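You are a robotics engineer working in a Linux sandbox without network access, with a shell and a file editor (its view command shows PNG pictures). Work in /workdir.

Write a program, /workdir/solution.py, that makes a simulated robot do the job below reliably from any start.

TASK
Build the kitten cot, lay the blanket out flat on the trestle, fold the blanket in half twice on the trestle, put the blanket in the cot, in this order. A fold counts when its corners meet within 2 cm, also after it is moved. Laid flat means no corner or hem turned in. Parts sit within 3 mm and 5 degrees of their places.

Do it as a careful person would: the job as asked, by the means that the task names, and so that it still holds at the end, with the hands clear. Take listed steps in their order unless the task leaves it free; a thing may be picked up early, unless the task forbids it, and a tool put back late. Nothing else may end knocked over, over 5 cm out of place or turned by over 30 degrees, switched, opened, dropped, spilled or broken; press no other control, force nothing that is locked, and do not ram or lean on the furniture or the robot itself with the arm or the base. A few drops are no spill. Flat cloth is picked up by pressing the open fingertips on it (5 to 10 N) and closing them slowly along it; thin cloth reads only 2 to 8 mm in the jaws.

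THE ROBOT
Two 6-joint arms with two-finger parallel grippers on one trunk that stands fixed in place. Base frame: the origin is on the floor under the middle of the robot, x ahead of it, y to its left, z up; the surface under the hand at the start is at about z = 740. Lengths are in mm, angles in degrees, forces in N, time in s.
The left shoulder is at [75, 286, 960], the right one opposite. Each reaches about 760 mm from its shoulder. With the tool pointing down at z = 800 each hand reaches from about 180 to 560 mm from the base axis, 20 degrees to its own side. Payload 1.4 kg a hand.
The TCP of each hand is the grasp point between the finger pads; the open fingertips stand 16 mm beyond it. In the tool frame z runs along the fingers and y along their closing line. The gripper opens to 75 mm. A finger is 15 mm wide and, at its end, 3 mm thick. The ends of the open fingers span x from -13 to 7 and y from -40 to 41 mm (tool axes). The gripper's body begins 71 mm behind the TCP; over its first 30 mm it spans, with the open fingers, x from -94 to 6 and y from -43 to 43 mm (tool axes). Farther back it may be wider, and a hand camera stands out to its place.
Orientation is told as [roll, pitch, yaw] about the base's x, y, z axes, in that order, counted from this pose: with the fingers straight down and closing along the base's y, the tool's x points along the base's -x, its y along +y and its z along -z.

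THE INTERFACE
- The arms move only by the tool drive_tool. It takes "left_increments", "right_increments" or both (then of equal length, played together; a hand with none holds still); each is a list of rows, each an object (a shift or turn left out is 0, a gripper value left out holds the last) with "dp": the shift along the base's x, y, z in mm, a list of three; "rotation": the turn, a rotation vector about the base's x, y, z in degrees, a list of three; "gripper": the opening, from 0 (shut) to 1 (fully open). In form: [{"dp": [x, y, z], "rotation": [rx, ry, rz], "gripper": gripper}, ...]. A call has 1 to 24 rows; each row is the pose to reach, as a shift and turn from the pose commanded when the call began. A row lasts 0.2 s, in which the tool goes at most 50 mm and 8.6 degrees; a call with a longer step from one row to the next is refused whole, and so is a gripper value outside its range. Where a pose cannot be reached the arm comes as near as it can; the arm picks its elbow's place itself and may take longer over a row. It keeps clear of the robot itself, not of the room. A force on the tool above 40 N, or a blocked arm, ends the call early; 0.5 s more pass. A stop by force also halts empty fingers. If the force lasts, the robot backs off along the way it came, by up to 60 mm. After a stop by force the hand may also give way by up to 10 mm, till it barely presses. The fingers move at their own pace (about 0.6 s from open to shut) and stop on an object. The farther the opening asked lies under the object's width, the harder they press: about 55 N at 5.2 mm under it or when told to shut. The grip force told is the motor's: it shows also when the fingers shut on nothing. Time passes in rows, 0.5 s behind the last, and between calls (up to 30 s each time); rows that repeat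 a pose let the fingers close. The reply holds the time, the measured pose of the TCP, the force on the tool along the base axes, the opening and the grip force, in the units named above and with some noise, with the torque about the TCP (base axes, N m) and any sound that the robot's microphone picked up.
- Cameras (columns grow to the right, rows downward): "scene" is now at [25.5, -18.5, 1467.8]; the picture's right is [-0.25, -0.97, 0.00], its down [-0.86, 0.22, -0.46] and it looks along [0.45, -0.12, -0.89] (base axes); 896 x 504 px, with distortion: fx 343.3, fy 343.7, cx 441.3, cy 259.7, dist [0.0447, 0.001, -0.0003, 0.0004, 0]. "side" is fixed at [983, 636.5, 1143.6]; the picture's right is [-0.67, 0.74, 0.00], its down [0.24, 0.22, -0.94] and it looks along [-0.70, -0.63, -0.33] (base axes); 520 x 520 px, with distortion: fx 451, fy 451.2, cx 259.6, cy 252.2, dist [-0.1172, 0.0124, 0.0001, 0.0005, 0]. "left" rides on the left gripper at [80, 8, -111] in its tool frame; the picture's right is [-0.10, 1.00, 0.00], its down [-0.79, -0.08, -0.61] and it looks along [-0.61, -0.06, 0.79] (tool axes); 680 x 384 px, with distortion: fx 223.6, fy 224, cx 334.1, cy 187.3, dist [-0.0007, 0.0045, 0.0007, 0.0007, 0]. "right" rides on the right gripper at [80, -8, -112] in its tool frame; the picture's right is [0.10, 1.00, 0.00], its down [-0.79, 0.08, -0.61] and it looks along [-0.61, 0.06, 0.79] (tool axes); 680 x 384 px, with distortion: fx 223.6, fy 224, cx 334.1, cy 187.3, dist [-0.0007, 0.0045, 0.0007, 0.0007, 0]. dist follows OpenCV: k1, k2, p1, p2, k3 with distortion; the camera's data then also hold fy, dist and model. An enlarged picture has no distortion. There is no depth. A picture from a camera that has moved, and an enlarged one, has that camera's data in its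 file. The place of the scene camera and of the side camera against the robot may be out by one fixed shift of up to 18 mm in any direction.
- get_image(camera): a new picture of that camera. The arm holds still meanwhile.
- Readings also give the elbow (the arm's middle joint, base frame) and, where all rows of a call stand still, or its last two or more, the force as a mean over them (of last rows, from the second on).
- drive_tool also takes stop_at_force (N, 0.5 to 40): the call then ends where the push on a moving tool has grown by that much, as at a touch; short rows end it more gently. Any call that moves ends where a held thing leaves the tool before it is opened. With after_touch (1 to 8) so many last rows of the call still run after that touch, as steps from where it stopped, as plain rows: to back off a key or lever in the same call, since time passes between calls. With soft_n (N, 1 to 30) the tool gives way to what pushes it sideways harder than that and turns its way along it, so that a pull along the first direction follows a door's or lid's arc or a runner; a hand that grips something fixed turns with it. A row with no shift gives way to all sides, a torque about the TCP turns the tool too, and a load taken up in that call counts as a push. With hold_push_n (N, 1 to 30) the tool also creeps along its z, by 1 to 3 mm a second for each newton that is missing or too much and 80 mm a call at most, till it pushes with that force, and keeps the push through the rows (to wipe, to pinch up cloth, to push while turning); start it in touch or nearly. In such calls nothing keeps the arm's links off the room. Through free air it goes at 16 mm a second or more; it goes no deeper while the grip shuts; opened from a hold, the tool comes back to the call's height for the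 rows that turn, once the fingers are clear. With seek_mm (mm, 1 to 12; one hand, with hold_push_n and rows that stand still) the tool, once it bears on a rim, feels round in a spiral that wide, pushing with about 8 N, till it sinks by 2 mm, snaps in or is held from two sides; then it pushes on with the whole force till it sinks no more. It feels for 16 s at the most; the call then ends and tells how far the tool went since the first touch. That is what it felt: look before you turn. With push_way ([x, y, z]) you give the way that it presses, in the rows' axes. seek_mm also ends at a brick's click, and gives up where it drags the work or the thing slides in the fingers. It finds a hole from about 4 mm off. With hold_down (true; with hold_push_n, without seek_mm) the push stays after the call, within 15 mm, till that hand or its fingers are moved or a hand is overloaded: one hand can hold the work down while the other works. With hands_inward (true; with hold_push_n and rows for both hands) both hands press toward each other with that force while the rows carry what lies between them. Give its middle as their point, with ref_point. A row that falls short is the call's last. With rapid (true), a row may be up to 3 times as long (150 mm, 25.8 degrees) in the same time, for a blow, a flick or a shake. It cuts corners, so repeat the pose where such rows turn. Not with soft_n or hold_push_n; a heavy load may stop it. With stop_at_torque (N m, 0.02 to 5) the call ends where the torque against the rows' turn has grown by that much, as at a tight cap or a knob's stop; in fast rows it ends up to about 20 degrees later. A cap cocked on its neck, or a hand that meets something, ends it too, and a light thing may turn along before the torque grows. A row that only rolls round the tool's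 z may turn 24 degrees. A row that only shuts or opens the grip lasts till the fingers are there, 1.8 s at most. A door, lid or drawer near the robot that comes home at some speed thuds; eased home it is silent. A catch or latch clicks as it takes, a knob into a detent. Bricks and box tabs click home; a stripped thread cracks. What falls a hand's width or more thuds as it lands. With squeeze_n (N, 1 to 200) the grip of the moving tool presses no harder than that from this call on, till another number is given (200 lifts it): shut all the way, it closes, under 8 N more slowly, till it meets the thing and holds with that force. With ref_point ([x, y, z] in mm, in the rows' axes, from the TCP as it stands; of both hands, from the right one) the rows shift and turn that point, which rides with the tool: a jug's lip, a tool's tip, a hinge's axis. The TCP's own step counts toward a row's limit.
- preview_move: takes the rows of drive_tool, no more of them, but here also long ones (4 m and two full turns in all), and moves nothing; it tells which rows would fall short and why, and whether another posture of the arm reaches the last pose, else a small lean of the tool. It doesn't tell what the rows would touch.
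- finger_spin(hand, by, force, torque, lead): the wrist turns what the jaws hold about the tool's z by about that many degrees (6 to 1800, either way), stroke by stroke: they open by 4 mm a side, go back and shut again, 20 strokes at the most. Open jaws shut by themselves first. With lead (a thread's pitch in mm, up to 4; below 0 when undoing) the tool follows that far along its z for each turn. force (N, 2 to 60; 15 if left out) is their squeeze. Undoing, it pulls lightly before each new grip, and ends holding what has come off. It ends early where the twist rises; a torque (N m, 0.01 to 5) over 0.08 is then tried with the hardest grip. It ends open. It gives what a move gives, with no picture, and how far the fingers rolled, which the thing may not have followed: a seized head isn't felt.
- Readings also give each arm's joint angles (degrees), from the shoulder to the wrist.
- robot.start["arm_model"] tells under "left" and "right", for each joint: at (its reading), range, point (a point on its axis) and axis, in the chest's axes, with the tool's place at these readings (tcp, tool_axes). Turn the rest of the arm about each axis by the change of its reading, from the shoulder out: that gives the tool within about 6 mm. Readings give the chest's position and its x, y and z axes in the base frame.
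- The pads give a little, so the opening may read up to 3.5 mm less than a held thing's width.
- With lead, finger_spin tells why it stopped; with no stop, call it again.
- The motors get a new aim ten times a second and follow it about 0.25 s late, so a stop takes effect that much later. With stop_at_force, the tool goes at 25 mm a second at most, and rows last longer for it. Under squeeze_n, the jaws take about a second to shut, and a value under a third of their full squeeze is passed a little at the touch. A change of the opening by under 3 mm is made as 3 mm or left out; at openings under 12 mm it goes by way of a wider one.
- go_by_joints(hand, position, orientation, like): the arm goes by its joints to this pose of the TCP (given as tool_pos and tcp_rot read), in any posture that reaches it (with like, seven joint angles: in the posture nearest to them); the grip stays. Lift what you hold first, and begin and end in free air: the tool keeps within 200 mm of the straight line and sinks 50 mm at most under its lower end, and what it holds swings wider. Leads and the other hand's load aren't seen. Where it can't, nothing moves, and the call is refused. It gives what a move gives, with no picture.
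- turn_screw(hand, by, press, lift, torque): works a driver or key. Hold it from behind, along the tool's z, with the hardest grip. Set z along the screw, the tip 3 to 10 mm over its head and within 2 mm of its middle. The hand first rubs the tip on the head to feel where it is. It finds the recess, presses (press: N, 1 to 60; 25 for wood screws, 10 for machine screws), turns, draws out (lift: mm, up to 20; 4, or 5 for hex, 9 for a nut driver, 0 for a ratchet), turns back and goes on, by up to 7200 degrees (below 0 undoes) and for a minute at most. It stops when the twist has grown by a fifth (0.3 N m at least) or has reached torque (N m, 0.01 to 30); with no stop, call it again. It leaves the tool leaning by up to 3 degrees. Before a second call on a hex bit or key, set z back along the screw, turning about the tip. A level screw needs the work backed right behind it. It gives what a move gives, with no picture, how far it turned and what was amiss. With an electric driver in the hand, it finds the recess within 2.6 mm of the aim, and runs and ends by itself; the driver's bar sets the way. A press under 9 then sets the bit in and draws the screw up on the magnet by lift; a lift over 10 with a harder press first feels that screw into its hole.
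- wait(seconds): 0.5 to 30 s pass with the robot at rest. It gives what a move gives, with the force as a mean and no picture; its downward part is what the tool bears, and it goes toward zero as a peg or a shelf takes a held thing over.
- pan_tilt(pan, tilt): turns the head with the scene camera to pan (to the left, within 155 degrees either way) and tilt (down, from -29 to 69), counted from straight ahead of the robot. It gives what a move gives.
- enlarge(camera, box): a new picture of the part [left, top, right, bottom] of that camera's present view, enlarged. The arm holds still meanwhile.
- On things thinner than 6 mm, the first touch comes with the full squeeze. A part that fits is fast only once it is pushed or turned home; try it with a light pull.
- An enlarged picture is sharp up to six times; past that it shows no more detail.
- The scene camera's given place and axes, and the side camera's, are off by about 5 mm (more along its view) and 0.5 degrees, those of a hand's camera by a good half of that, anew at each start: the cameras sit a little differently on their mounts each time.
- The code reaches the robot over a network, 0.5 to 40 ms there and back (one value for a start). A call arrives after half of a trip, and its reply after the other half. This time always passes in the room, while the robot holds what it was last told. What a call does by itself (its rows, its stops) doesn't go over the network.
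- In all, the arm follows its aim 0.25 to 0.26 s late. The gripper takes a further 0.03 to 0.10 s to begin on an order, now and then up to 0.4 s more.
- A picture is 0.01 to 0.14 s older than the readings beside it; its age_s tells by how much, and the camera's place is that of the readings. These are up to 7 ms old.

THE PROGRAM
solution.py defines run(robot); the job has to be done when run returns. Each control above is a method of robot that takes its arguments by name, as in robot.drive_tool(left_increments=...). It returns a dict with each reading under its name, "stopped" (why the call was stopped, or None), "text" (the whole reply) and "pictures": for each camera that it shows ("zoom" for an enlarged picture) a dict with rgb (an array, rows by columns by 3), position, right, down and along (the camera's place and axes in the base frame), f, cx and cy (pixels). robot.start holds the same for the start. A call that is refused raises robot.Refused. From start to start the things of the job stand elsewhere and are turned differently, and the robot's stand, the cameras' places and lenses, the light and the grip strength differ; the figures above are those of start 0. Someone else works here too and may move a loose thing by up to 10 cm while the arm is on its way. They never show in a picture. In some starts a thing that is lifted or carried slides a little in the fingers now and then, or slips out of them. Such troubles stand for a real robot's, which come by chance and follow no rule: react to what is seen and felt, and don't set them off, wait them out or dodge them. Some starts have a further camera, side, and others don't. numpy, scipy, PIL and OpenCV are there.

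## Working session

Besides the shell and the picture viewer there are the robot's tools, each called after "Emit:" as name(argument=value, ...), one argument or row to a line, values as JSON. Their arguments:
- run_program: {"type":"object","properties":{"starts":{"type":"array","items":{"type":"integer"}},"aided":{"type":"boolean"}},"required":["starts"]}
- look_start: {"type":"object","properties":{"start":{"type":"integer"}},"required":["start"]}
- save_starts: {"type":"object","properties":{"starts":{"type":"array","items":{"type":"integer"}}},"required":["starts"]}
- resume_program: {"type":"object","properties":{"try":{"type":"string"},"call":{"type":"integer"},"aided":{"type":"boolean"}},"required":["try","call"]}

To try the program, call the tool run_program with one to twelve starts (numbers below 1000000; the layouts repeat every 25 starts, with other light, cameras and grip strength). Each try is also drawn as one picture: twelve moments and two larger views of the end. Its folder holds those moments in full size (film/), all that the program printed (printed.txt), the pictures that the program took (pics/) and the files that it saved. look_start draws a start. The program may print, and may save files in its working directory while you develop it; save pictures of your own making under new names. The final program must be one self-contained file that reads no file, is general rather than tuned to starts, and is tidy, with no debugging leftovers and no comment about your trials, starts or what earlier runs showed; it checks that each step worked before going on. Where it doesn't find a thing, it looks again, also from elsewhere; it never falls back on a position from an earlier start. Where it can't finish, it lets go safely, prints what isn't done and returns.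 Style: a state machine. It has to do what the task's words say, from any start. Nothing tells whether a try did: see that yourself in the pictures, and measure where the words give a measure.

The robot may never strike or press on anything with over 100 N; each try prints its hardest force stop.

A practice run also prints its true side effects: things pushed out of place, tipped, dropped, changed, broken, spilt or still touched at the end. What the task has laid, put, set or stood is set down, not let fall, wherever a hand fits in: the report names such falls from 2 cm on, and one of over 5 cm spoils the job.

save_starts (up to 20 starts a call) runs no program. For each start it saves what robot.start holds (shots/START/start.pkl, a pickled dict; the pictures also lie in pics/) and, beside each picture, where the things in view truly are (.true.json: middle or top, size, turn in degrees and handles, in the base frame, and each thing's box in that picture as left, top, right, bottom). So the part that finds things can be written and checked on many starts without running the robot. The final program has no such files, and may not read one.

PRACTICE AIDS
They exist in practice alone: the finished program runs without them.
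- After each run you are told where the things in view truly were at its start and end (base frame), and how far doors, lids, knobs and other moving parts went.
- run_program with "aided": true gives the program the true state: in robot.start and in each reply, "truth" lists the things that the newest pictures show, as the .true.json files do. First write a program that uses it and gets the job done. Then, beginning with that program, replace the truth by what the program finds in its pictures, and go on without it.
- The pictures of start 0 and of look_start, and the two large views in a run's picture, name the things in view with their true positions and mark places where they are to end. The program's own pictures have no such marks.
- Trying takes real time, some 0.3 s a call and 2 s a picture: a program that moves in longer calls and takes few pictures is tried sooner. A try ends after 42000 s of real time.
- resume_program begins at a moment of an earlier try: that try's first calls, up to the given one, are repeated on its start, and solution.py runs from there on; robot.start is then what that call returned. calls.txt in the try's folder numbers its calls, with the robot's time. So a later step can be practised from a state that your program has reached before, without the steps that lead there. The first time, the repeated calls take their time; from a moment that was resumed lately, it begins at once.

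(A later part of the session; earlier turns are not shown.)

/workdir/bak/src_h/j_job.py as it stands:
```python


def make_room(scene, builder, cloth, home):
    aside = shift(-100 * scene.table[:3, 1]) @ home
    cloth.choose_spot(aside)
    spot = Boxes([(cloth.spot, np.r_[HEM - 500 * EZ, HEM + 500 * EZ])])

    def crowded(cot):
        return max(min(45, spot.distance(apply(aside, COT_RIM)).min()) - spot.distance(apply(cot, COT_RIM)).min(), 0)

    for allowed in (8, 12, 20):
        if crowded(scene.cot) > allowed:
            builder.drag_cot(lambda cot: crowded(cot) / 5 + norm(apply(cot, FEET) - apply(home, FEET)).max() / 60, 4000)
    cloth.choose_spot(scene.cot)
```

```bash
cd /workdir && cat src/d_rig.py src/f_reach.py
```

```text
# ---------------------------------------------------------------- the robot

class Trouble(Exception):
    """A step did not work out."""


class Stopped(Trouble):
    """The robot ended a move early."""


class Unseen(Trouble):
    """A thing was not found in the pictures."""


class Calibration:
    """How an arm's readings differ from where it is: a shift, and a zero and a gain for each joint."""

    SPREAD = np.r_[12, 12, 6, 0.5, 0.5, 0.5, 3, 3, 3, np.full(6, 0.008)]
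    MIDDLE = np.array([0, 30, 90, 40, 0, 0])

    def __init__(self, hand, values=np.zeros(15)):
        self.hand, self.values = hand, values

    def _error(self, joints):
        return self.values[3:9] + self.values[9:] * (joints - self.MIDDLE)

    def joints(self, told):
        joints = solve_arm(self.hand, shift(self.values[:3]) @ told)[0]
        return joints + self._error(joints)

    def told(self, joints):
        return shift(-self.values[:3]) @ tool_pose(self.hand, joints - self._error(joints))


class Rig:
    """Moves the arms to absolute poses and takes pictures, both corrected by what it has measured."""

    ROW_MM, ROW_DEGREES, ROWS = 46.0, 7.8, 24
    STIFFNESS = np.array([80.0, 80.0, 80.0, 10.0, 10.0, 10.0]) * 1000

    def __init__(self, robot):
        self.robot = robot
        self.reading = robot.start
        self.calibration = {hand: Calibration(hand) for hand in HANDS}
        self.bias = unbiased(HANDS)
        self.command = {hand: self.told(hand) for hand in HANDS}
        self.sent, self.goal, self.queue = dict(self.command), dict(self.command), []
        self.opening = {hand: self.gap(hand) for hand in HANDS}
        self.load = {hand: () for hand in HANDS}
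        self.gains, self.correction = np.ones(3), np.eye(4)
        self.view = Picture(robot.start["pictures"]["scene"])
        self.hand_views = {hand: Picture(robot.start["pictures"][hand], correction=inverse(self.told(hand)))
                           for hand in HANDS}

    def told(self, hand):
        rotation = Rotation.from_euler("xyz", self.reading[hand + "_tcp_rot"], True).as_matrix()
        return frame(rotation @ DOWN, self.reading[hand + "_tool_pos"])

    def solve(self, hand, poses):
        joints, slack = solve_arm(hand, poses)
        return joints, np.minimum(slack, solve_arm(hand, self.calibration[hand].told(joints))[1])

    def joints(self, hand):
        return self.calibration[hand].joints(self.told(hand))

    def pose(self, hand):
        return tool_pose(hand, self.joints(hand))

    def gap(self, hand):
        return self.reading[hand + "_finger_gap"]

    def posture(self, hand):
        return solve_arm(hand, self.goal[hand])[0]

    def balls(self, hand):
        return arm_balls(hand, self.posture(hand), self.opening[hand], self.load[hand])

    def lean(self, hand, force):
        """The added bias with which the soft joints push with a force at the fingertips."""
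        tips = tip(tool_pose(hand, self.posture(hand) + np.r_[np.zeros((1, 6)), 0.1 * np.eye(6)]))
        return np.degrees((tips[1:] - tips[0]) / np.radians(0.1) @ force / self.STIFFNESS)

    def play(self, paths, grips=None, pace=1.0, bias=None, rows=1, more=False, **options):
        """Plays joint paths of equal length together, easing in and out.

        grips gives a hand's opening, or its openings spread over the move; bias the joint angles
        by which the command is to lie past the path's end. With more, the move goes out with the next one.
        """
        bias = {hand: (bias or {}).get(hand, self.bias[hand]) for hand in paths}
        motor, effort = {}, 1e-6
        for hand, path in paths.items():
            aims = solve_arm(hand, self.calibration[hand].told(path))[0]
            first = solve_arm(hand, self.command[hand])[0] - aims[0]
            motor[hand] = np.clip(aims + np.linspace(first, bias[hand], len(path)), *MOTOR_RANGE[hand].T)
            poses = tool_pose(hand, motor[hand])
            turns = Rotation.from_matrix(poses[1:, :3, :3] @ poses[:-1, :3, :3].swapaxes(1, 2)).magnitude()
            effort = np.maximum.reduce([effort + 0 * turns, np.degrees(turns) / self.ROW_DEGREES,
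                                        norm(np.diff(poses[:, :3, 3], axis=0)) / self.ROW_MM / pace,
                                        np.abs(np.diff(motor[hand], axis=0)).max(1) / 12.0])
        spent = np.r_[0, np.cumsum(effort)]
        rows = max(rows, int(np.ceil(spent[-1] + min(2.0, 1.5 * np.sqrt(spent[-1])))))
        speeds = np.minimum(np.minimum(np.arange(1, rows + 1), np.arange(rows, 0, -1)), 3)
        while spent[-1] * speeds.max() / speeds.sum() > 1:
            speeds = np.insert(speeds, len(speeds) // 2, speeds.max())
        marks = spent[-1] * np.cumsum(speeds) / speeds.sum()
        rows = [{} for _ in marks]
        for hand, path in paths.items():
            track = tool_pose(hand, np.stack([np.interp(marks, spent, q) for q in motor[hand].T], 1))
            grip = np.ravel((grips or {}).get(hand, self.opening[hand]))
            openings = np.interp(np.linspace(0, 1, len(marks) + 1)[1:], np.linspace(0, 1, len(grip)), grip)
            for row, pose, opening in zip(rows, track, openings):
                row[hand] = pose, opening
            self.command[hand], self.opening[hand] = rows[-1][hand]
            self.goal[hand], self.bias[hand] = tool_pose(hand, path[-1]), bias[hand]
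        self.queue += rows
        while self.queue and not more:
            self._send(options)

    def _send(self, options):
        rows, self.queue = self.queue[:self.ROWS], self.queue[self.ROWS:]
        hands = [hand for hand in HANDS if any(hand in row for row in rows)]
        increments = {}
        for hand in hands:
            start, step = self.sent[hand], {"dp": [0, 0, 0]}
            for row in rows:
                if hand in row:
                    pose, opening = row[hand]
                    step = {"dp": (pose[:3, 3] - start[:3, 3]).round(3).tolist(),
                            "rotation": turn_vector(pose[:3, :3] @ start[:3, :3].T).round(3).tolist(),
                            "gripper": float(np.clip(opening / 75.0, 0, 1))}
                    self.sent[hand] = pose
                increments.setdefault(hand + "_increments", []).append(step)
        try:
            self.reading = self.robot.drive_tool(**increments, **options)
            stop = self.reading["stopped"]
        except self.robot.Refused as refusal:
            stop = "a move was refused: %s" % refusal
        short = "out of reach" in self.reading["text"] and re.search(r"\b%d\b" % len(rows), self.reading["text"].split("can:")[1].split("(")[0])
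        if stop or short:
            self.queue = []
            for hand in HANDS:
                self.stand(hand)
            raise Stopped(stop or "a pose was out of reach")

    def stand(self, hand):
        """Commands a hand to where it is, so that its command is known again after a stop."""
        pose, reading = self.told(hand), self.reading
        with contextlib.suppress(self.robot.Refused):
            self.reading = self.robot.go_by_joints(hand=hand, position=reading[hand + "_tool_pos"],
                                                   orientation=reading[hand + "_tcp_rot"], like=reading[hand + "_joint angles"])
        trace("stand", hand, self.reading is not reading, apart(pose, self.told(hand)))
        self.sent[hand] = self.command[hand] = pose
        self.goal[hand], self.bias[hand] = tool_pose(hand, self.calibration[hand].joints(pose)), np.zeros(6)
        self.opening[hand] = self.gap(hand) * (self.reading[hand + "_grasp_force"] < 10)

    def move(self, goals, grips=None, **options):
        """Moves hands in straight lines, each to a pose or through equally many poses."""
        self.play({hand: solve_arm(hand, dense([self.goal[hand], *np.reshape(goal, (-1, 4, 4))]))[0]
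                   for hand, goal in goals.items()}, grips, **options)

    def stay(self, hands, grips=None, **options):
        self.move({hand: self.goal[hand] for hand in hands}, grips, **options)

    def sag(self, hands, share=1.0):
        """The bias that takes out what leaves the hands off their goals."""
        return {hand: np.clip(self.bias[hand] + share * (self.posture(hand) - self.joints(hand)),
                              -MOST_BIAS, MOST_BIAS) for hand in hands}

    def settle(self, hands, tolerance=2.0, rounds=3):
        probes = np.array([(0, 0, 16), (60, 0, 0), (0, 60, 0)])
        for _ in range(rounds):
            off = [hand for hand in hands
                   if norm(apply(self.goal[hand], probes) - apply(self.pose(hand), probes)).max() > tolerance]
            if off:
                self.stay(off, bias=self.sag(off))

    def detours(self, hand, start, end):
        """Pairs of postures to pass on the way: the straight way first, then ever wider ones."""
        rng, thirds, ends = np.random.default_rng(0), np.linspace(start, end, 4)[1:3], tool_pose(hand, np.array([start, end]))
        yield thirds
        for attempt in range(1, 300):
            lift = np.array([0, -1, -0.3, 0, 0, 0]) * min(attempt, 4) * 6
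            stray = (rng.normal(size=6) + 0.5 * rng.normal(size=(2, 6))) * min(max(attempt - 4, 0) ** 0.7 * 2, 40)
            stops = np.clip(thirds + lift + stray, *(MOTOR_RANGE[hand] + (6, -6)).T)
            yield stops
            aside = shift(rng.normal((0, 0, 40), min(30 + 2 * attempt, 110), (2, 3)))
            joints, slack = self.solve(hand, aside @ ends @ shift(-50 * EZ))
            yield np.where(slack[:, None] > 5, joints, stops)

    def route(self, hand, end, boxes, opening, margin):
        """A clear joint path to a posture; None if there is none."""
        start, other = self.posture(hand), self.balls(OTHER[hand])

        def room(path):
            balls = arm_balls(hand, path, opening, self.load[hand])
            return np.minimum(clearance(balls, boxes), between(balls, other) - 14)

        shares = np.linspace(0, 1, 49)
        ends = np.minimum(room(np.array([start, end])) - 2, margin)
        needed = np.interp(shares, [0, 0.25, 0.75, 1], [ends[0], margin, margin, ends[1]])
        if between(arm_balls(hand, end, opening), other) < -15:
            return None
        for stops in self.detours(hand, start, end):
            path = np.stack([np.interp(shares, np.linspace(0, 1, 4), q) for q in np.r_[[start], stops, [end]].T], 1)
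            wrists = arm_points(hand, path)[0][:, 3] - ARM_BASE[hand]
            ahead = wrists[:, 0] * np.cos(np.radians(path[:, 0])) + wrists[:, 1] * np.sin(np.radians(path[:, 0]))
            if ahead.min() > min(80, ahead[0] - 1, ahead[-1] - 1) and (room(path) >= needed).all():
                return path
        return None if margin < 15 else self.route(hand, end, boxes, opening, margin / 2)

    def travel(self, goals, boxes, grips=None, **options):
        """Takes hands through free air to poses, together where their ways are clear of each other."""
        openings = {**self.opening, **(grips or {})}
        paths = {hand: self.route(hand, solve_arm(hand, pose)[0], boxes, openings[hand], 26) for hand, pose in goals.items()}
        paths = {hand: path for hand, path in paths.items() if path is not None}
        if not paths:
            raise Trouble("no clear way for the arm")
        if len(paths) == 2:
            gaps = between(*(arm_balls(hand, paths[hand], 75, self.load[hand]) for hand in HANDS))
            if gaps.min() < min(35, gaps[0] - 2, gaps[-1] - 2):
                paths.popitem()
        self.play(paths, grips, bias=unbiased(hand for hand in paths if not len(self.load[hand])), **options)
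        if len(paths) < len(goals):
            self.travel({hand: pose for hand, pose in goals.items() if hand not in paths}, boxes, grips, **options)

    def look(self):
        self.view = Picture(self.robot.get_image(camera="scene")["pictures"]["scene"], self.gains, self.correction)
        return self.view

    def close_up(self, points, margin=4, camera="scene"):
        view, gains, correction = self.view, self.gains, self.correction
        if camera in HANDS:
            view, gains, correction = self.hand_views[camera], 1.0, self.pose(camera) @ inverse(self.told(camera))
            points = apply(inverse(self.pose(camera)), points)
        pixels = view.pixels(points)
        low = np.clip(pixels.min(0) - margin, 0, view.size - 20)
        high = np.clip(pixels.max(0) + margin, low + 20, view.size)
        reply = self.robot.enlarge(camera=camera, box=[int(v) for v in np.r_[low, high]])
        return Picture(reply["pictures"]["zoom"], gains, correction)


def unbiased(hands):
    return {hand: np.zeros(6) for hand in hands}


def dense(poses, steps=8):
    """Tool poses between the given ones, with the fingertips going in straight lines."""
    ends = np.asarray(poses) @ shift(TIP)
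    between_them = [blend(a, b, (i + 1) / steps) for a, b in zip(ends, ends[1:]) for i in range(steps)]
    return np.array([ends[0]] + between_them) @ shift(-TIP)


# ---------------------------------------------------------------- choosing the hand's attitude along a path

def attitudes(twists, sways, nods):
    """Turns of the tool about the vertical, about its closing line and across that line."""
    angles = block(twists, sways, nods)
    return angles, Rotation.from_euler("ZXY", angles[:, [0, 2, 1]], True).as_matrix() @ DOWN


def pinching(nod):
    return attitudes(np.arange(-50, 51, 10), np.arange(-55, 56, 5), (nod - 4, nod, nod + 4))


FREE = attitudes(np.arange(-90, 91, 15), *[(-110, -95, -80, -65, -50, -36, -24, -12, 0, 12, 24, 36, 50, 65, 80, 95, 110)] * 2)


class Station:
    """A point on a fingertip path.

    closing is the heading of the jaws' closing line and nod how far the fingers should point that way;
    care weighs leaving that attitude: by twisting, by swaying about the closing line and by nodding.
    Where the point can't be reached, it may give by so many mm toward the middle of the arm's range.
    shown are points that the arm should not hide from the head camera; drop is how far it must be free to sink.
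    """

    def __init__(self, point, closing, nod=0.0, care=(0.2, 0.2, 0.2), choices=FREE, opening=0.0, margin=12.0,
                 back=0.0, give=240, shown=None, sway=0.0, drop=0.0):
        self.point, self.closing, self.nod, self.care = np.asarray(point, float), closing, nod, care
        self.choices, self.opening, self.margin, self.back, self.give = choices, opening, margin, back, give
        self.shown, self.sway, self.drop = shown, sway, drop

    def options(self, rig, hand, boxes, flip):
        """The postures that may serve, and their costs; flip turns the hand by half a turn."""
        angles, turns = self.choices
        turns = turn(EZ, self.closing - 90) @ turns
        easier = unit(at_height(ARM_BASE[hand] + 300 * EX, min(self.point[2], 1100)) - self.point)
        for give in range(0, self.give + 1, 15):
            poses = frame(turns @ turn(EZ, 180 * flip), self.point + give * easier - turns @ (TIP + self.back * EY))
            joints, slack = rig.solve(hand, poses)
            costs = (((angles - (0, self.sway, self.nod)) * self.care / 20) ** 2).sum(1) + (np.maximum(14 - slack, 0) / 8) ** 2
            order = np.argsort(costs)
            order = order[slack[order] > 4][:600]
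            joints, poses, costs = joints[order], poses[order], costs[order] + give / 3
            balls = arm_balls(hand, joints, self.opening)
            room = np.minimum.reduce([clearance(balls, boxes), clearance(arm_balls(hand, joints, fingers=False), TABLE_TOP),
                                      3 * (apply(poses, [(-96, 0, -45)])[:, 0, 2] - TABLE_Z - 10)]) - self.margin
            if self.drop:
                room = np.minimum(room, clearance((balls[0] - self.drop * EZ, balls[1]), boxes))
            if (room > 0).any():
                break
        if self.shown is not None:
            costs += np.clip(25 - sight(rig.view.eye, self.shown, balls), 0, 50).sum(1) / 12
        return joints[room > 0], (costs + (np.maximum(20 - room, 0) / 14) ** 2)[room > 0]


def arm_gap(hand, joints, others):
    return between(arm_balls(hand, joints, 50), arm_balls(OTHER[hand], others, 50))


def jostling(gaps):
    return (np.maximum(60 - gaps, 0) / 20) ** 2 + (np.maximum(38 - gaps, 0) / 3) ** 2


def best_path(hand, options, start, others):
    """The best postures among the options of a row of stations, and their cost; others are the other arm's postures."""
    layers, totals, before = [], np.zeros(1), None if start is None else start[None]
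    for index, (joints, costs) in enumerate(options):
        if not len(joints):
            return np.inf, None
        if others is not None:
            costs = costs + jostling(arm_gap(hand, joints, others[index]))
        joints, costs = joints[np.argsort(costs)[:250]], np.sort(costs)[:250]
        steps = np.zeros((1, len(joints))) if before is None else (((joints - before[:, None]) / 50) ** 2).sum(-1)
        layers.append((joints, np.argmin(totals[:, None] + steps, 0)))
        totals, before = (totals[:, None] + steps).min(0) + costs, joints
    path, best = [], np.argmin(totals)
    for joints, back in reversed(layers):
        path.insert(0, joints[best])
        best = back[best]
    return totals.min(), np.array(path)


def plan_paths(rig, stations, boxes, flips=None, crowded=False):
    """Paths for one hand or for two that keep clear of each other: (cost, {hand: poses}, {hand: flip}).

    With flips given, the hands already hold something and go on from where they are.
    With crowded, a hand that has no stations can't make way.
    """
    options = {hand: {flip: [station.options(rig, hand, boxes, flip) for station in row]
                      for flip in ([flips[hand]] if flips else (0, 1))} for hand, row in stations.items()}
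    still = {OTHER[hand]: np.tile(rig.posture(OTHER[hand]), (len(row), 1)) for hand, row in stations.items() if crowded}

    def plan(hand, others):
        return min((best_path(hand, row, rig.posture(hand) if flips else None, others) + (flip,)
                    for flip, row in options[hand].items()), key=lambda found: found[0])

    def in_turn(hands):
        costs, postures, chosen = {}, dict(still), {}
        for hand in hands:
            costs[hand], postures[hand], chosen[hand] = plan(hand, postures.get(OTHER[hand]))
            if postures[hand] is None:
                return np.inf, {}, {}, np.inf
        paths, gap = {hand: tool_pose(hand, joints) for hand, joints in postures.items()}, np.inf
        if len(paths) == 2:
            gap = arm_gap("left", *(solve_arm(hand, dense(paths[hand], 4))[0] for hand in HANDS)).min()
        cost = sum(costs.values()) + jostling(gap) if gap > 20 else np.inf
        return cost, {hand: paths[hand] for hand in stations}, chosen, gap

    best = in_turn(stations)
    if len(stations) == 2 and best[3] < 70:
        best = min(in_turn(HANDS * 2), in_turn(HANDS[::-1] * 2), key=lambda found: found[0])
    return best[:3]
```

```bash
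cd /workdir && cat src/h_cloth.py
```

```text
# ---------------------------------------------------------------- handling the blanket

LONG, SHORT = 520.0, 380.0
DIAGONAL = np.hypot(LONG, SHORT)
HEM = np.r_[block((-SHORT / 2, SHORT / 2), np.linspace(-LONG / 2, LONG / 2, 19), [0]),
            block(np.linspace(-SHORT / 2, SHORT / 2, 14), (-LONG / 2, -LONG / 3, LONG / 3, LONG / 2), [0])]
P = dict(depth=50, step=8, floor=10, press=8, wipe=0, tension=12)


def trailing(length, laid, friction=0.3):
    """How far beyond a cloth's free end, and how high, it is held so that a part of it lies taut."""
    pull, hanging = friction * laid + 1e-3, length - laid
    return laid + pull * np.arcsinh(hanging / pull), np.hypot(hanging, pull) - pull


class Nip:
    """Where the fingers are to meet on the cloth, and from how far before and beyond that point along a heading.

    The finger beyond stands higher by a step, on the layers that the finger before is to scoop off the trestle.
    """

    def __init__(self, point, closing, before, beyond=0.0, care=(1, 0.7, 4), step=0.0, level=TABLE_Z):
        self.point, self.closing, self.care, self.step = at_height(point, level), closing, care, step
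        self.opening, self.back, self.up = before + beyond, (before - beyond) / 2, 2 + 0.8 * step * before / (before + beyond)

    def facing(self, way):
        """Counts the closing line from that end which is nearer to a heading, so that the cloth isn't twisted."""
        if abs(wrap(self.closing - way)) > 90:
            self.closing, self.back, self.step = self.closing + 180, -self.back, -self.step
        return self

    def nod(self, opening):
        return np.degrees(np.arcsin(self.step / max(opening, abs(self.step) + P["floor"])))

    def stations(self):
        """Above the cloth, open on it, and shut."""
        first, last = self.nod(self.opening), self.nod(0)
        return [Station(self.point + 85 * EZ, self.closing, first, (0.4, 0.2, 0.4), FREE, self.opening, 6, self.back, drop=60),
                Station(self.point + self.up * EZ, self.closing, first, self.care, pinching(first), self.opening, 4, self.back, 0),
                Station(self.point + self.up * EZ, self.closing, last, self.care, pinching(last), 20, 2, self.back / 2, 0)]

    def shutting(self, start, end, share):
        """The hand's pose, between the open and the shut one, when the jaws have gone a share of their way."""
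        first, now, last = (self.nod(opening * self.opening) for opening in (1, 1 - share, 0))
        pose, follow = (blend(start, end, (now - first) / (last - first)), (1.1, 1.1, 0.5)) if self.step else (start, 0.5)
        return shift(tip(start) + (self.point - tip(start)) * follow * share - tip(pose)) @ pose


def corner_nip(point, inward, layers=1):
    depth, step = {1: (44, 0), 2: (P["depth"], P["step"])}[layers]
    return Nip(point + depth * toward(inward), inward, depth + 14, step=step)


def approaches(nips, later):
    return {hand: nip.stations() + (later[hand] if later else []) for hand, nip in nips.items()}


class Cloth:
    """Pinches, carries and lays the blanket."""

    def __init__(self, rig, scene):
        self.rig, self.scene = rig, scene
        self.flips, self.spot, self.run_up = {}, None, 0.0

    def at(self, away, left, up=0.0):
        return apply(self.spot, (away, left, up))

    def local(self, points):
        return apply(inverse(self.spot), points)

    def way(self, degrees=0.0):
        return heading(self.spot[:3, 0]) + degrees

    def choose_spot(self, cot):
        """Picks the place for the flat blanket: clear of the edges and of the things, in sight and near."""
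        scene, eye = self.scene, self.rig.view.eye
        spots = scene.table @ np.concatenate([frame(turn(EZ, yaw), block(np.arange(-190, -60, 6), np.arange(-130, 150, 8), [0]))
                                              for yaw in range(-12, 13, 3)])
        points = apply(spots, HEM)
        edges = (scene.table_size / 2 + 5 - np.abs(apply(inverse(scene.table), points)[..., :2])).min(-1)
        over_beam = eye + (points - eye) * (eye[2] - 899) / (eye[2] - TABLE_Z)
        room = np.minimum.reduce([edges, scene.room(points, cot), BODY.distance(over_beam - 30 * EZ) + 5]).min(1)
        scores = np.minimum(room, 22 + room / 4) - 0.15 * norm(spots[:, :2, 3] - (250, 0))
        self.spot = spots[np.argmax(scores)]
        self.run_up = max(far for far in range(0, 51, 5)
                          if not far or scene.room(apply(self.spot, HEM[HEM[:, 0] > 150] + far * EX), cot).min() > 3)
        trace("spot", self.spot[:3, 3], self.way(), room[np.argmax(scores)], self.run_up)

    def look(self):
        region = apply(self.spot, HEM * (1.1, 1.1, 1))
        self.scene.expect_blanket(region)
        self.scene.step_aside([hand for hand in HANDS if hand not in self.flips], region)
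        outline = self.scene.find_blanket()
        trace("blanket", outline.area / LONG / SHORT, outline=outline)
        return outline

    def plan(self, stations, flips=None):
        cost, paths, flips = plan_paths(self.rig, stations, self.scene.boxes("table", "blanket"), flips,
                                        any(hand not in stations for hand in self.flips))
        if not np.isfinite(cost):
            raise Trouble("the blanket is out of reach")
        for hand in paths:
            if OTHER[hand] not in {**paths, **self.flips}:
                self.scene.make_way(hand, paths[hand])
        return paths, flips

    def effort(self, nips, later=None):
        return plan_paths(self.rig, approaches(nips, later), self.scene.boxes("table", "blanket"), None,
                          any(hand not in nips for hand in self.flips))[0]

    def take(self, nips, later):
        for _ in range(2):
            if self.pinch({hand: nip for hand, nip in nips.items() if hand not in self.flips}, None if self.flips else later):
                return
        raise Trouble("the fingers got no hold of the blanket")

    def pinch(self, nips, later=None):
        """Presses the open fingertips on the cloth, closes them slowly and lifts; later are stations to go on to."""
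        rig = self.rig
        paths, flips = self.plan(approaches(nips, later))
        downs = {hand: path[1] for hand, path in paths.items()}
        rig.travel({hand: path[0] for hand, path in paths.items()}, self.scene.boxes(),
                   {hand: nip.opening for hand, nip in nips.items()}, more=True)
        rig.move({hand: shift(22 * EZ) @ pose for hand, pose in downs.items()})
        rig.move(downs, bias=rig.sag(nips), more=True)
        free = {hand: rig.bias[hand] for hand in nips}

        def pressing():
            return {hand: free[hand] + rig.lean(hand, -P["press"] * EZ) for hand in nips}

        rig.stay(nips, bias=pressing(), rows=2)
        trace("pressed", [(tip(rig.pose(h)) - tip(rig.goal[h]), rig.goal[h][:3, 2]) for h in nips], peek=(self, nips))
        with contextlib.suppress(Stopped):
            for shares in itertools.pairwise(np.linspace(0, 1, 5)):
                rig.move({hand: nip.shutting(*paths[hand][1:3], shares[1]) for hand, nip in nips.items()},
                         {hand: nip.opening * np.subtract(1, shares) for hand, nip in nips.items()},
                         bias=pressing(), rows=2, more=shares[1] < 1)
                trace("closing", peek=(self, nips), quiet=not PEEK)
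        with contextlib.suppress(Stopped):
            if any(rig.opening[hand] for hand in nips):
                rig.stay(nips, dict.fromkeys(nips, 0))
        with contextlib.suppress(Stopped):
            rig.move({hand: shift(45 * EZ) @ rig.goal[hand] for hand in nips}, bias=free, pace=0.5)
        trace("pinched", [(h[0], rig.gap(h), (tip(rig.pose(h)) - nips[h].point).astype(int)) for h in nips], grips=(rig, nips))
        self.flips.update({hand: flips[hand] for hand in nips if 0.8 < rig.gap(hand) < 35 and not rig.opening[hand]})
        return all(hand in self.flips for hand in nips)

    def carry(self, stations, **options):
        self.rig.move(self.plan(stations, self.flips)[0], **options)
        if not options.get("more") and any(self.rig.gap(hand) < 0.8 for hand in stations):
            raise Trouble("the blanket slipped out")

    def line(self, course, **options):
        """Stations for both hands from rows of (away, span, up)."""
        return {hand: [Station(self.at(away, SIDE[hand] * span / 2, up), self.way(), **options)
                       for away, span, up in course] for hand in HANDS}

    def span(self):
        return norm(tip(self.rig.pose("left")) - tip(self.rig.pose("right")))

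    def stretch(self):
        """Lifts the blanket and parts the hands until it is taut between them; gives their distance."""
        rig = self.rig
        self.carry(self.line([(60, max(self.span(), 350), 420)]), pace=0.6)
        while True:
            across = tip(rig.goal["left"]) - tip(rig.goal["right"])
            if norm(across) > min(self.span() + 22, DIAGONAL):
                trace("taut", norm(across), self.span())
                return self.span()
            rig.move({hand: shift(20 * SIDE[hand] * unit(across)) @ rig.goal[hand] for hand in HANDS})

    def lay(self, hem, span, hanging):
        """Lands the hanging cloth's end so far away, and draws the hands back and down to the near side of its place."""
        near = 14 - SHORT / 2
        course = [(0, hanging + 15)] + [trailing(hanging, share * hanging, 0.12) for share in (0.05, 0.2, 0.4, 0.6, 0.75)]
        course = [(hem - back, up) for back, up in course if hem - back > near]
        course += [(max(hem - hanging - 60, near), 10)] * int(hem - near > hanging - 30)
        paths = self.plan({hand: [Station(self.at(away, side * span / 2, up), self.way(-30 * side * (up < 100)), 15 * (up < 100),
                                          (0.3, 0.3, 0.3), opening=20, margin=12 if up > 100 else 4)
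                                  for away, up in course] for hand, side in SIDE.items()}, self.flips)[0]
        self.rig.move({hand: path[0] for hand, path in paths.items()}, pace=0.3)
        self.rig.stay(paths, bias=self.rig.sag(paths, 0.7), rows=4, more=True)
        self.rig.move({hand: path[1:] for hand, path in paths.items()}, pace=0.45)
        trace("laid", [tip(self.rig.pose(h)).astype(int) for h in HANDS], hem, [self.local(tip(p[0])).astype(int) for p in paths.values()])

    def let_go(self, outward):
        """Opens hands and strokes the cloth out with them, each toward a heading."""
        rig, stations = self.rig, {}
        flips = {hand: self.flips[hand] for hand in outward}
        for hand, way in outward.items():
            closing, point = heading(rig.goal[hand][:3, 1]) + 180 * flips[hand], tip(rig.goal[hand])
            stations[hand] = [Station(point + out * toward(way) + up * EZ, closing, care=(0.4, 0.15, 0.15), opening=30, margin=2)
                              for out, up in ((15 + P["wipe"], 0), (15 + P["wipe"], 45), (10, 110))]
        paths = self.plan(stations, flips)[0]
        rig.move({hand: shift(10 * toward(way)) @ rig.goal[hand] for hand, way in outward.items()},
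                 dict.fromkeys(outward, 30), rows=4, more=True)
        self.flips = {hand: flip for hand, flip in self.flips.items() if hand not in outward}
        rig.move(paths, pace=0.5)

    def put_down(self):
        """Lowers what the hands still hold of the blanket onto the trestle, and takes them off it."""
        rig = self.rig
        self.flips = {hand: flip for hand, flip in self.flips.items() if 0.8 < rig.gap(hand) < 20}
        with contextlib.suppress(Trouble):
            if self.flips:
                height = max(tip(rig.goal[hand])[2] for hand in self.flips) - TABLE_Z
                stations = self.line([(20, 260, max(height, 150)), (-90, 260, 40)])
                self.carry({hand: stations[hand] for hand in self.flips}, pace=0.5, more=True)
                self.let_go({hand: self.way(90 * SIDE[hand]) for hand in self.flips})
        self.flips = {}
        for hand in HANDS:
            with contextlib.suppress(Trouble):
                rig.stay([hand], {hand: 40}, rows=3, more=True)
                rig.move({hand: shift(max(TABLE_Z + 90 - tip(rig.goal[hand])[2], 0) * EZ) @ rig.goal[hand]}, bias=unbiased([hand]))

    def nips(self, tips):
        return {hand: corner_nip(t.point, t.inward).facing(self.way()) for hand, t in tips.items()}

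    def within_reach(self, choices):
        """The first of some choices of tips, by hand, that can be pinched; None if none can."""
        return next((tips for tips in choices if self.scene.room([t.point for t in tips.values()]).min() > 0
                     and self.effort(self.nips(tips)) < 25), None)

    def grab(self, tips, stirred=False):
        """Pinches up a tip of the outline with each hand named; where the cloth was stirred it looks for that tip anew."""
        for attempt in range(3):
            if attempt or stirred:
                seen = self.look().tips()
                tips = {hand: min(seen, key=lambda t: norm(t.point - old.point) - 40 * t.score)
                        for hand, old in tips.items() if hand not in self.flips}
            if self.pinch(self.nips(tips), None if self.flips else self.line([(100, LONG, 400)])):
                return
        raise Trouble("the fingers got no hold of the blanket")


class Spreader:
    """Lays the blanket out flat."""

    def __init__(self, cloth):
        self.cloth, self.rig, self.scene = cloth, cloth.rig, cloth.scene
        self.rng, self.shortfall = np.random.default_rng(0), 15.0

    def trail(self, hand, length):
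        """Hangs the blanket from one hand and draws it aside, so that a corner that hangs so low lies in the open."""
        cloth, side = self.cloth, SIDE[hand]
        points = [at_height((tip(self.rig.goal[hand]) + cloth.at(-50, -150 * side)) / 2, TABLE_Z + 300)]
        points += [cloth.at(away, side * (aside * length - 145), up * length) for away, aside, up in
                   ((-80, 0, 0.83), (-80, 0, 1.06), (-70, 0.01, 1), (0, 0.41, 0.6), (30, 0.69, 0.59))]
        path = cloth.plan({hand: [Station(point, cloth.way(), care=(0.1, 0.15, 0.15)) for point in points]}, cloth.flips)[0][hand]
        self.rig.move({hand: path[:3]}, pace=0.6)
        self.rig.move({hand: path[3:]}, pace=0.4)

    def take_anywhere(self, outline):
        """Pinches the blanket wherever it can be had, also in the cot; gives the hand that holds it."""
        cloth, scene, rim = self.cloth, self.scene, outline.points[:, :2].astype(np.float32)
        points = [point for point in self.rng.uniform(outline.points.min(0), outline.points.max(0), (300, 3))
                  if cv2.pointPolygonTest(rim, point[:2], True) > 22]
        points = np.array(points)[np.argsort(-np.minimum(scene.room(points), 45), kind="stable")]
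        in_cot = outline.picture.on_level(outline.picture.pixels(points), TABLE_Z + COT_FLOOR + 3)
        points = np.r_[points[scene.room(points) > 30][:12], in_cot[scene.room(in_cot) < -55][:12]]
        for point in points:
            hand = min(HANDS, key=lambda hand: norm(point - ARM_BASE[hand]))
            nips = {hand: Nip(point, cloth.way(), 28, 28, care=(0.1, 0.7, 4), level=point[2] - 2)}
            if cloth.effort(nips) < 10 and cloth.pinch(nips):
                return hand
        raise Trouble("the fingers got no hold of the blanket")

    def take_by_the_tail(self, outline, anywhere):
        """Takes the blanket up with one hand, and its lowest corner with the other, which it names."""
        cloth = self.cloth
        tips = sorted(outline.tips(), key=lambda t: -norm(t.point - outline.points.mean(0)) - 200 * (t.score > 0.6)
                      - 3 * min(t.point[0] - 225, 0))
        first = not anywhere and cloth.within_reach({hand: t} for t in tips for hand in HANDS[::1 if cloth.local(t.point)[1] > 100 else -1])
        if first:
            cloth.grab(first)
        hand = min(first) if first else self.take_anywhere(outline)
        for length in (630, 420)[::1 if first else -1]:
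            self.trail(hand, length)
            with contextlib.suppress(Unseen):
                tips = sorted(cloth.look().tips(), key=lambda t: -t.point @ toward(cloth.way(-100 * SIDE[hand])) - 80 * t.score)
                tail = cloth.within_reach({OTHER[hand]: t} for t in tips[:3])
                if tail:
                    cloth.grab(tail)
                    return OTHER[hand]
        raise Trouble("no corner of the blanket is within reach")

    def long_edges(self, tips):
        """The pairs of tips, by hand, that look like the ends of a long edge, the best first."""
        pairs = [(a, b) for a, b in itertools.permutations(tips, 2) if min(a.score, b.score) > 0.15
                 and LONG - 70 < norm(a.point - b.point) < LONG + 25 and (a.point - b.point) @ self.cloth.spot[:3, 1] > 300]
        pairs.sort(key=lambda pair: -sum(t.score + self.cloth.local(t.point)[0] / 400 for t in pair))
        return [dict(zip(HANDS, pair)) for pair in pairs]

    def trade(self, outline, tips, surer, doubt):
        """Gives up a hold for the free corner from which a long hem runs to the other hand; names the surer hand.

        doubt tells how much it counts against a trade that it gives up the hold that is more surely on a corner.
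        """
        cloth, holds = self.cloth, {hand: tip(self.rig.pose(hand)) for hand in HANDS}
        high = holds[surer][2] > TABLE_Z + 60

        def merit(hand, corner):
            hold = holds[OTHER[hand]]
            return (4 * max(outline.hem(corner.point, hold), high) + 1.5 * min(corner.score / 0.4, 1)
                    - min(abs(norm(corner.point - hold) + 45 - LONG) / 100, 1.2) - doubt * (hand == surer))

        choices = sorted(itertools.product(HANDS, tips), key=lambda choice: -merit(*choice))
        choice = cloth.within_reach({hand: corner} for hand, corner in choices[:4])
        if not choice:
            raise Trouble("no corner of the blanket is within reach")
        (hand, corner), = choice.items()
        trace("trade", hand, corner.point, corner.score, merit(hand, corner))
        cloth.let_go({hand: cloth.way(135 * SIDE[hand])})
        cloth.grab(choice, high)
        return hand if corner.score > 0.25 else OTHER[hand]

    def lay_out(self, surer):
        """Lays the blanket down from both hands until they hold a long edge and it lies taut before them."""
        cloth, misses = self.cloth, 0
        for _ in range(7):
            span = cloth.stretch()
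            hanging = np.interp(span, (400, 440, 520, 620), (500, 352, 391, 320))
            beyond = cloth.run_up + self.shortfall if 440 < span < 520 else min(450 - cloth.spot[0, 3], cloth.run_up)
            cloth.lay(SHORT / 2 + beyond, min(span + P["tension"], LONG + 20), hanging)
            outline, near = cloth.look(), cloth.local(tip(self.rig.goal["left"]))[0]
            tips = [t for t in outline.tips() if cloth.local(t.point)[0] > near + 150]
            if span < 440 or outline.area < 0.6 * LONG * SHORT or misses > 1 and not self.long_edges(tips):
                surer, misses = self.trade(outline, tips, surer, 0.1 if span > 590 else 1.5), 0
                continue
            away, left, _ = cloth.local(outline.points).T
            slack = near + hanging - away[np.abs(left) < 40].max()
            trace("slack", slack, self.shortfall, len(self.long_edges(tips)))
            if self.long_edges(tips):
                if slack < 12 or misses > 1:
                    return cloth.let_go({hand: cloth.way(135 * SIDE[hand]) for hand in HANDS})
                self.shortfall = min(self.shortfall + slack, 55)
            misses += 1
        raise Trouble("no long edge of the blanket was found")

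    def spread(self, outline, afresh):
        """One round of laying the blanket out; afresh, it makes no use of how the blanket lies."""
        edge = not afresh and self.cloth.within_reach(self.long_edges(outline.tips()))
        if edge:
            self.cloth.grab(edge)
        self.lay_out("left" if edge else self.take_by_the_tail(outline, afresh))
```

```bash
cd /workdir && cat src/i_fold.py src/j_job.py
```

```text
# ---------------------------------------------------------------- folding

Q = dict(lead=11, grip=24, inset=16, splay=45, nod=30, step=20, wall=85, side=38, low=26, edge=1, aside=32, out=5, held=50, last=15, sway=1, open=-15, wide=70, press=5, drag=20)


def rectangle(outline, way):
    """Where the four sides of an outline meet, counter-clockwise from the near right as seen along a heading."""
    points = outline.points[:, :2]
    box = cv2.boxPoints(cv2.minAreaRect(points.astype(np.float32))).astype(float)
    box = np.array([box[np.argmax(unit(box - box.mean(0)) @ toward(way + angle)[:2])] for angle in (-135, -45, 45, 135)])

    def side(start, end, across):
        run, inset = (points - start) @ unit(end - start), (points - start) @ unit(across - start)
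        near = points[(inset < 50) & (run > 35) & (run < 120)]
        if len(near) < 10:
            raise Trouble("the blanket doesn't lie as a rectangle")
        x, y, *point = cv2.fitLine(near.astype(np.float32), cv2.DIST_HUBER, 0, 0.01, 0.01).ravel()
        return -y, x, np.dot((-y, x), point)

    lines = np.array([(side(corner, before, after), side(corner, after, before))
                      for before, corner, after in zip(np.roll(box, 1, 0), box, np.roll(box, -1, 0))])
    return np.array([at_height(np.linalg.solve(pair[:, :2], pair[:, 2]), TABLE_Z) for pair in lines])


def misfit(outline, way, size):
    """By how many mm an outline's sides miss a size, and by how many it strays from sharp corners and fair sides."""
    if abs(outline.area / np.prod(size) - 1) < 0.2:
        with contextlib.suppress(Trouble):
            corners = rectangle(outline, way)
            sides = np.roll(corners, -1, 0) - corners
            dents = np.abs(np.cross(unit(sides), outline.points[:, None] - corners)[..., 2]).min(1)
            gaps = norm((outline.points[:, None] - corners)[..., :2]).min(0)
            trace("misfit", norm(sides), dents.max(), gaps)
            return np.abs(norm(sides) - np.tile(size, 2)).max(), max(dents.max() / 2, gaps.max())
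    return np.inf, np.inf


class Fold:
    """The way of the hands that bring one edge of the lying blanket over onto the opposite one.

    corners run counter-clockwise from the right end of the edge that is lifted, as seen along the fold;
    sides tells for each hand whether it takes the left end (1) or the right one (-1).
    """

    def __init__(self, corners, sides, layers, drag):
        self.sides, self.layers, self.grip = sides, layers, Q["grip"] + 3 * layers
        start, end = corners[[0, 3]].mean(0), corners[[1, 2]].mean(0)
        self.way, self.length = heading(end - start), norm(end - start)
        self.ends = {hand: corners[(3 + side) // 2] - drag * toward(self.way) for hand, side in sides.items()}
        self.nips = {hand: corner_nip(corners[(3 + 3 * side) // 2], self.way - 45 * side, layers).facing(self.way)
                     for hand, side in sides.items()}
        lying, free, half = self.length / 2 + 25, self.length - self.grip, norm(corners[3] - corners[0]) / 2 - 17
        line = self.length - drag - lying
        high = np.interp(lying, *trailing(free, np.linspace(0, free - 1, 50)))
        course = [(12 + line / 4, 0.4 * high), (0.6 * line, 0.75 * high), (line, high), (line + 10, free - lying + 35)]
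        self.lift = {hand: [self.station(start, (run, side * half, up), side, 0, give=30) for run, up in course]
                     for hand, side in sides.items()}
        for row in self.lift.values():
            row[-1].shown = np.array(list(self.ends.values()))

    def station(self, origin, offset, side, share, **options):
        """The fingers turn from the hanging cloth to the lying one as the share of it that lies grows."""
        return Station(origin + turn(EZ, self.way) @ offset, self.way + Q["splay"] * side * share, -Q["nod"] * share,
                       np.array([0.4, 0.15, 0.25]) + 0.5 * (share == 1), sway=-25 * side * (1 - share), **options)

    def descent(self):
        free = self.length / 2 - self.grip
        course = [(*trailing(free, share * free, 0.25), share) for share in (0, 0.15, 0.4, 0.65)] + [(free, 11, 1)]
        return {hand: [self.station(self.ends[hand], (run - self.length / 2, -side * Q["inset"], up + 6 * self.layers), side, share,
                                    opening=20, margin=4, give=0) for run, up, share in course] for hand, side in self.sides.items()}

    def course(self):
        return {hand: self.lift[hand][2:] + row[2::2] for hand, row in self.descent().items()}


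class Folder:
    """Folds the flat blanket twice and lays it in the cot."""

    def __init__(self, cloth):
        self.cloth, self.rig, self.scene = cloth, cloth.rig, cloth.scene

    def fold(self, folds, lead):
        """Makes the easiest of some folds; lead tells how far the corners are to land from those that are seen."""
        cloth, rig = self.cloth, self.rig
        fold = min(folds, key=lambda fold: cloth.effort(fold.nips, fold.course())) if folds[1:] else folds[0]
        trace("fold", fold.sides, fold.ends)
        cloth.take(fold.nips, fold.course())
        cloth.carry(fold.lift, pace=0.4)
        tips = [t for t in cloth.look().tips() if t.score > 0.02]
        moves = {}
        for hand, side in fold.sides.items():
            seen = [at_height(t.point - fold.ends[hand], 0) for t in tips if abs(wrap(t.inward - fold.way + 135 * side)) < 25]
            if seen and min(map(norm, seen)) < 70:
                moves[hand] = min(seen, key=norm)
        trace("moves", moves)
        if not moves:
            raise Trouble("the corners that are to be met are not in sight")
        for hand in HANDS:
            fold.ends[hand] += moves[hand if hand in moves else OTHER[hand]] + turn(EZ, fold.way) @ lead
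        paths = cloth.plan(fold.descent(), cloth.flips)[0]
        for part in (slice(0, 1), slice(1, 3), slice(3, 5)):
            rig.move({hand: path[part] for hand, path in paths.items()}, pace=0.35, bias=rig.sag(HANDS, 0.6))
            trace("stage", stage=(cloth, fold))
        rig.settle(HANDS, 4, 1)
        trace("stage", stage=(cloth, fold))
        cloth.let_go({hand: fold.way + 45 * side for hand, side in fold.sides.items()})

    def fold_once(self, corners):
        """Folds the near half onto the far one, which it first draws as near as it may lie."""
        crease, back = (corners[[0, 3]] + corners[[1, 2]]) / 2, unit(corners[0] - corners[1])
        drag = max(drag for drag in range(0, 221, 5) if not drag or (self.scene.on_table(crease + drag * back, 35).all()
                                                                     and (crease + drag * back)[:, 0].min() > 255))
        self.fold([Fold(corners, {"left": 1, "right": -1}, 1, drag)], (0, -Q["lead"], 0))

    def fold_twice(self, corners):
        drag = np.clip(-90 - corners[1, 1], 30, LONG / 2 - 15)
        self.fold([Fold(np.roll(corners, 1, 0), {"left": side, "right": -side}, 2, drag) for side in (1, -1)], (0, 0, 0))

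    def tuck_in(self, corners, hand="right"):
        """Carries the folded blanket by its four corners, and lays it along the cot's diagonal."""
        cloth, rig, cot = self.cloth, self.rig, self.scene.cot
        stack, way = corners[1], heading(corners[3] - corners[1])
        along, across = unit(corners[[0, 2]] - stack)
        nip = Nip(stack + Q["aside"] * along + (72 - Q["out"]) * across, heading(across), 74, 0, (3, 1.5, 4), Q["step"])
        slant, closing = np.degrees(np.arctan2(SHORT, LONG)), heading(cot[:3, 1])
        end = apply(cot, (136 - Q["side"] - Q["aside"], -167 + Q["wall"], COT_FLOOR))
        hanging = DIAGONAL / 2 - 35
        lift = [Station(nip.point + run * toward(way) + up * EZ, way - slant * (up < 200), sway=-Q["sway"] * slant * min(up / 200, 1))
                for run, up in ((30, 150), (170, hanging + 40), (170, hanging + 130))]
        course = [(40, hanging + 105), (0, hanging + 25)] + [trailing(hanging, share * hanging) for share in (0.04, 0.2, 0.4, 0.6, 0.75)]
        lay = [Station(end + (hanging + Q["drag"] - run) * toward(closing + slant) + up * EZ, closing + slant * np.clip(up / 100 - 0.3, 0, 1),
                       Q["last"] * (up < 150), (0.5, 0.3, 0.3), opening=20, margin=4, sway=-Q["sway"] * slant * np.clip(up / 100 - 0.3, 0, 1))
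               for run, up in course + [(hanging + Q["drag"], Q["low"])]]
        cloth.take({hand: nip}, {hand: lift[1:] + lay[1::3]})
        cloth.carry({hand: lift + lay[:2]}, pace=0.4)
        rig.stay([hand], bias=rig.sag([hand], 0.7), rows=4)
        trace("lift", img=film(cloth))
        cloth.carry({hand: lay[2:]}, pace=0.4)
        self.unpinch(hand, end, closing)

    def unpinch(self, hand, point, closing):
        """Presses the held layers down at a point and lets their ends unroll while the inner finger keeps them there."""
        cloth, rig = self.cloth, self.rig
        path = cloth.plan({hand: [Station(point + up * EZ, closing, nod, (1, 1, 2), pinching(nod), opening, 1, opening / 2, 0)
                                  for up, nod, opening in ((8, Q["last"], 10), (8, Q["open"], Q["wide"]), (70, Q["open"], Q["wide"]), (130, 0, 60))]},
                          cloth.flips)[0][hand]
        free = rig.sag([hand])
        rig.move({hand: path[0]}, bias=free, more=True)
        rig.stay([hand], bias={hand: free[hand] + rig.lean(hand, -Q["press"] * EZ)}, rows=2)
        trace("laid", tip(rig.pose(hand)), tip(rig.goal[hand]), hands=["right"])
        cloth.flips = {}
        rig.move({hand: path[1]}, {hand: (10, Q["wide"])}, rows=8)
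        trace("laid", tip(rig.pose(hand)), tip(rig.goal[hand]), hands=["right"])
        rig.move({hand: path[2:]}, bias=free, pace=0.4)


# ---------------------------------------------------------------- the job

class State(enum.Enum):
    """The steps of the job in their order, each with the number of times that it may be begun."""

    SURVEY = "find the things", 3
    FETCH_BOARD = "take the boards from the rack", 10
    PASS_BOARD = "pass the boards from hand to hand", 16
    INSERT_BOARD = "slide the boards into the cot's posts", 10
    CHECK_BOARD = "check that the boards are seated", 10
    MAKE_ROOM = "make room for the blanket", 4
    SPREAD = "lay the blanket out flat", 12
    FOLD_ONCE = "fold the blanket in half", 8
    FOLD_TWICE = "fold the blanket in half again", 8
    TUCK_IN = "put the blanket in the cot", 6
    INSPECT = "check how the blanket lies", 40
    WITHDRAW = "take the hands clear", 3
    DONE = "", 0

    def __init__(self, task, attempts):
        self.task, self.attempts = task, attempts


# How a step needs the blanket to lie: its size, and how far the sides and the corners may be from that.
NEEDS = {State.FOLD_ONCE: ((392, 515), 14, 13), State.FOLD_TWICE: ((200, 525), 30, 30), State.TUCK_IN: ((205, 265), 40, 35)}


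class Job:
    """The state machine: each state has a method that does its step, checks it and names the next state."""

    def __init__(self, robot):
        self.rig = Rig(robot)
        self.scene = Scene(self.rig)
        self.builder, self.cloth = Builder(self.rig, self.scene), Cloth(self.rig, self.scene)
        self.spreader, self.folder = Spreader(self.cloth), Folder(self.cloth)
        self.begun, self.setbacks = dict.fromkeys(State, 0), dict.fromkeys(State, 0)
        self.home = self.outline = self.due = None

    def run(self, state=State.SURVEY):
        while self.begun[state] < state.attempts:
            self.begun[state] += 1
            trace("STATE", state.name, job=(self, state))
            try:
                following = getattr(self, state.name.lower())()
                self.setbacks[state], state = 0, following
            except Exception as trouble:
                print("Could not %s: %s." % (state.task, trouble))
                trace("", why(trouble), quiet=True)
                self.setbacks[state] += 1
                state = self.recover(state)
        if state is not State.DONE:
            self.give_up(state)

    def recover(self, state):
        """Gets the hands into a safe state after a setback, and names the state to go on from."""
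        if state in (State.FETCH_BOARD, State.PASS_BOARD, State.INSERT_BOARD, State.MAKE_ROOM):
            self.builder.back_off()
            if state is not State.MAKE_ROOM:
                return State.PASS_BOARD if self.builder.holder else State.CHECK_BOARD if self.builder.placed else State.FETCH_BOARD
        elif state in (State.SPREAD, State.FOLD_ONCE, State.FOLD_TWICE, State.TUCK_IN):
            self.cloth.put_down()
            return State.INSPECT
        return state

    def give_up(self, state):
            if self.builder.holder:
                self.builder.put_back(self.board())
            self.scene.rest(which=2)
        steps = list(State)
        print("Not done: %s." % "; ".join(step.task for step in steps[steps.index(state):-1]))

    def board(self):
        return next(name for name in BOARDS if name not in self.scene.seated)

    def survey(self):
        self.scene.survey()
        self.home = self.scene.cot
        return State.FETCH_BOARD

    def fetch_board(self):
        scene, name = self.scene, self.board()
        if self.setbacks[State.FETCH_BOARD]:
            scene.rest(which=2)
            scene.find_cot()
            self.rig.look()
            scene.seek_rack([other for other in BOARDS if other not in scene.seated])
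        self.builder.bring_within_reach(name)
        self.builder.fetch(name)
        return State.PASS_BOARD

    def pass_board(self):
        if self.builder.can_insert(self.board()):
            return State.INSERT_BOARD
        self.builder.pass_on(self.board())
        return State.PASS_BOARD

    def insert_board(self):
        self.builder.insert(self.board())
        return State.CHECK_BOARD

    def check_board(self):
        self.builder.check_seat(self.board())
        return State.FETCH_BOARD if len(self.scene.seated) < len(BOARDS) else State.MAKE_ROOM

    def make_room(self):
        """Slides the cot aside as far as the flat blanket needs it."""
        scene, cloth = self.scene, self.cloth
        aside = shift(-100 * scene.table[:3, 1]) @ self.home
        scene.find_cot()
        cloth.choose_spot(aside)
        spot = Boxes([(cloth.spot, np.r_[HEM - 500 * EZ, HEM + 500 * EZ])])

        def crowded(cot):
            return max(min(45, spot.distance(apply(aside, COT_RIM)).min()) - spot.distance(apply(cot, COT_RIM)).min(), 0)

        for allowed in (8, 12, 20):
            if crowded(scene.cot) > allowed and self.setbacks[State.MAKE_ROOM] < 2:
                self.builder.drag_cot(lambda cot: crowded(cot) / 5 + norm(apply(cot, FEET) - apply(self.home, FEET)).max() / 60, 4000)
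        cloth.choose_spot(scene.cot)
        return State.INSPECT

    def inspect(self):
        """Goes on to the step that is due if the blanket lies as that step needs it, or else lays it out anew."""
        self.outline, state = self.cloth.look(), self.due
        if state in NEEDS and self.setbacks[state] < 2:
            size, *allowed = NEEDS[state]
            if np.less(misfit(self.outline, self.cloth.way(), size), allowed).all():
                return state
        self.setbacks.update(dict.fromkeys(NEEDS, 0))
        return State.SPREAD

    def corners(self):
        return rectangle(self.outline, self.cloth.way())

    def spread(self):
        self.due = State.FOLD_ONCE
        self.spreader.spread(self.outline, self.setbacks[State.SPREAD] % 3 == 2)
        return State.INSPECT

    def fold_once(self):
        self.folder.fold_once(self.corners())
        self.due = State.FOLD_TWICE
        return State.INSPECT

    def fold_twice(self):
        self.folder.fold_twice(self.corners())
        self.due = State.TUCK_IN
        return State.INSPECT

    def tuck_in(self):
        self.folder.tuck_in(self.corners())
        return State.WITHDRAW

    def withdraw(self):
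        self.scene.rest(which=2)
        return State.DONE


def run(robot):
    Job(robot).run()
```

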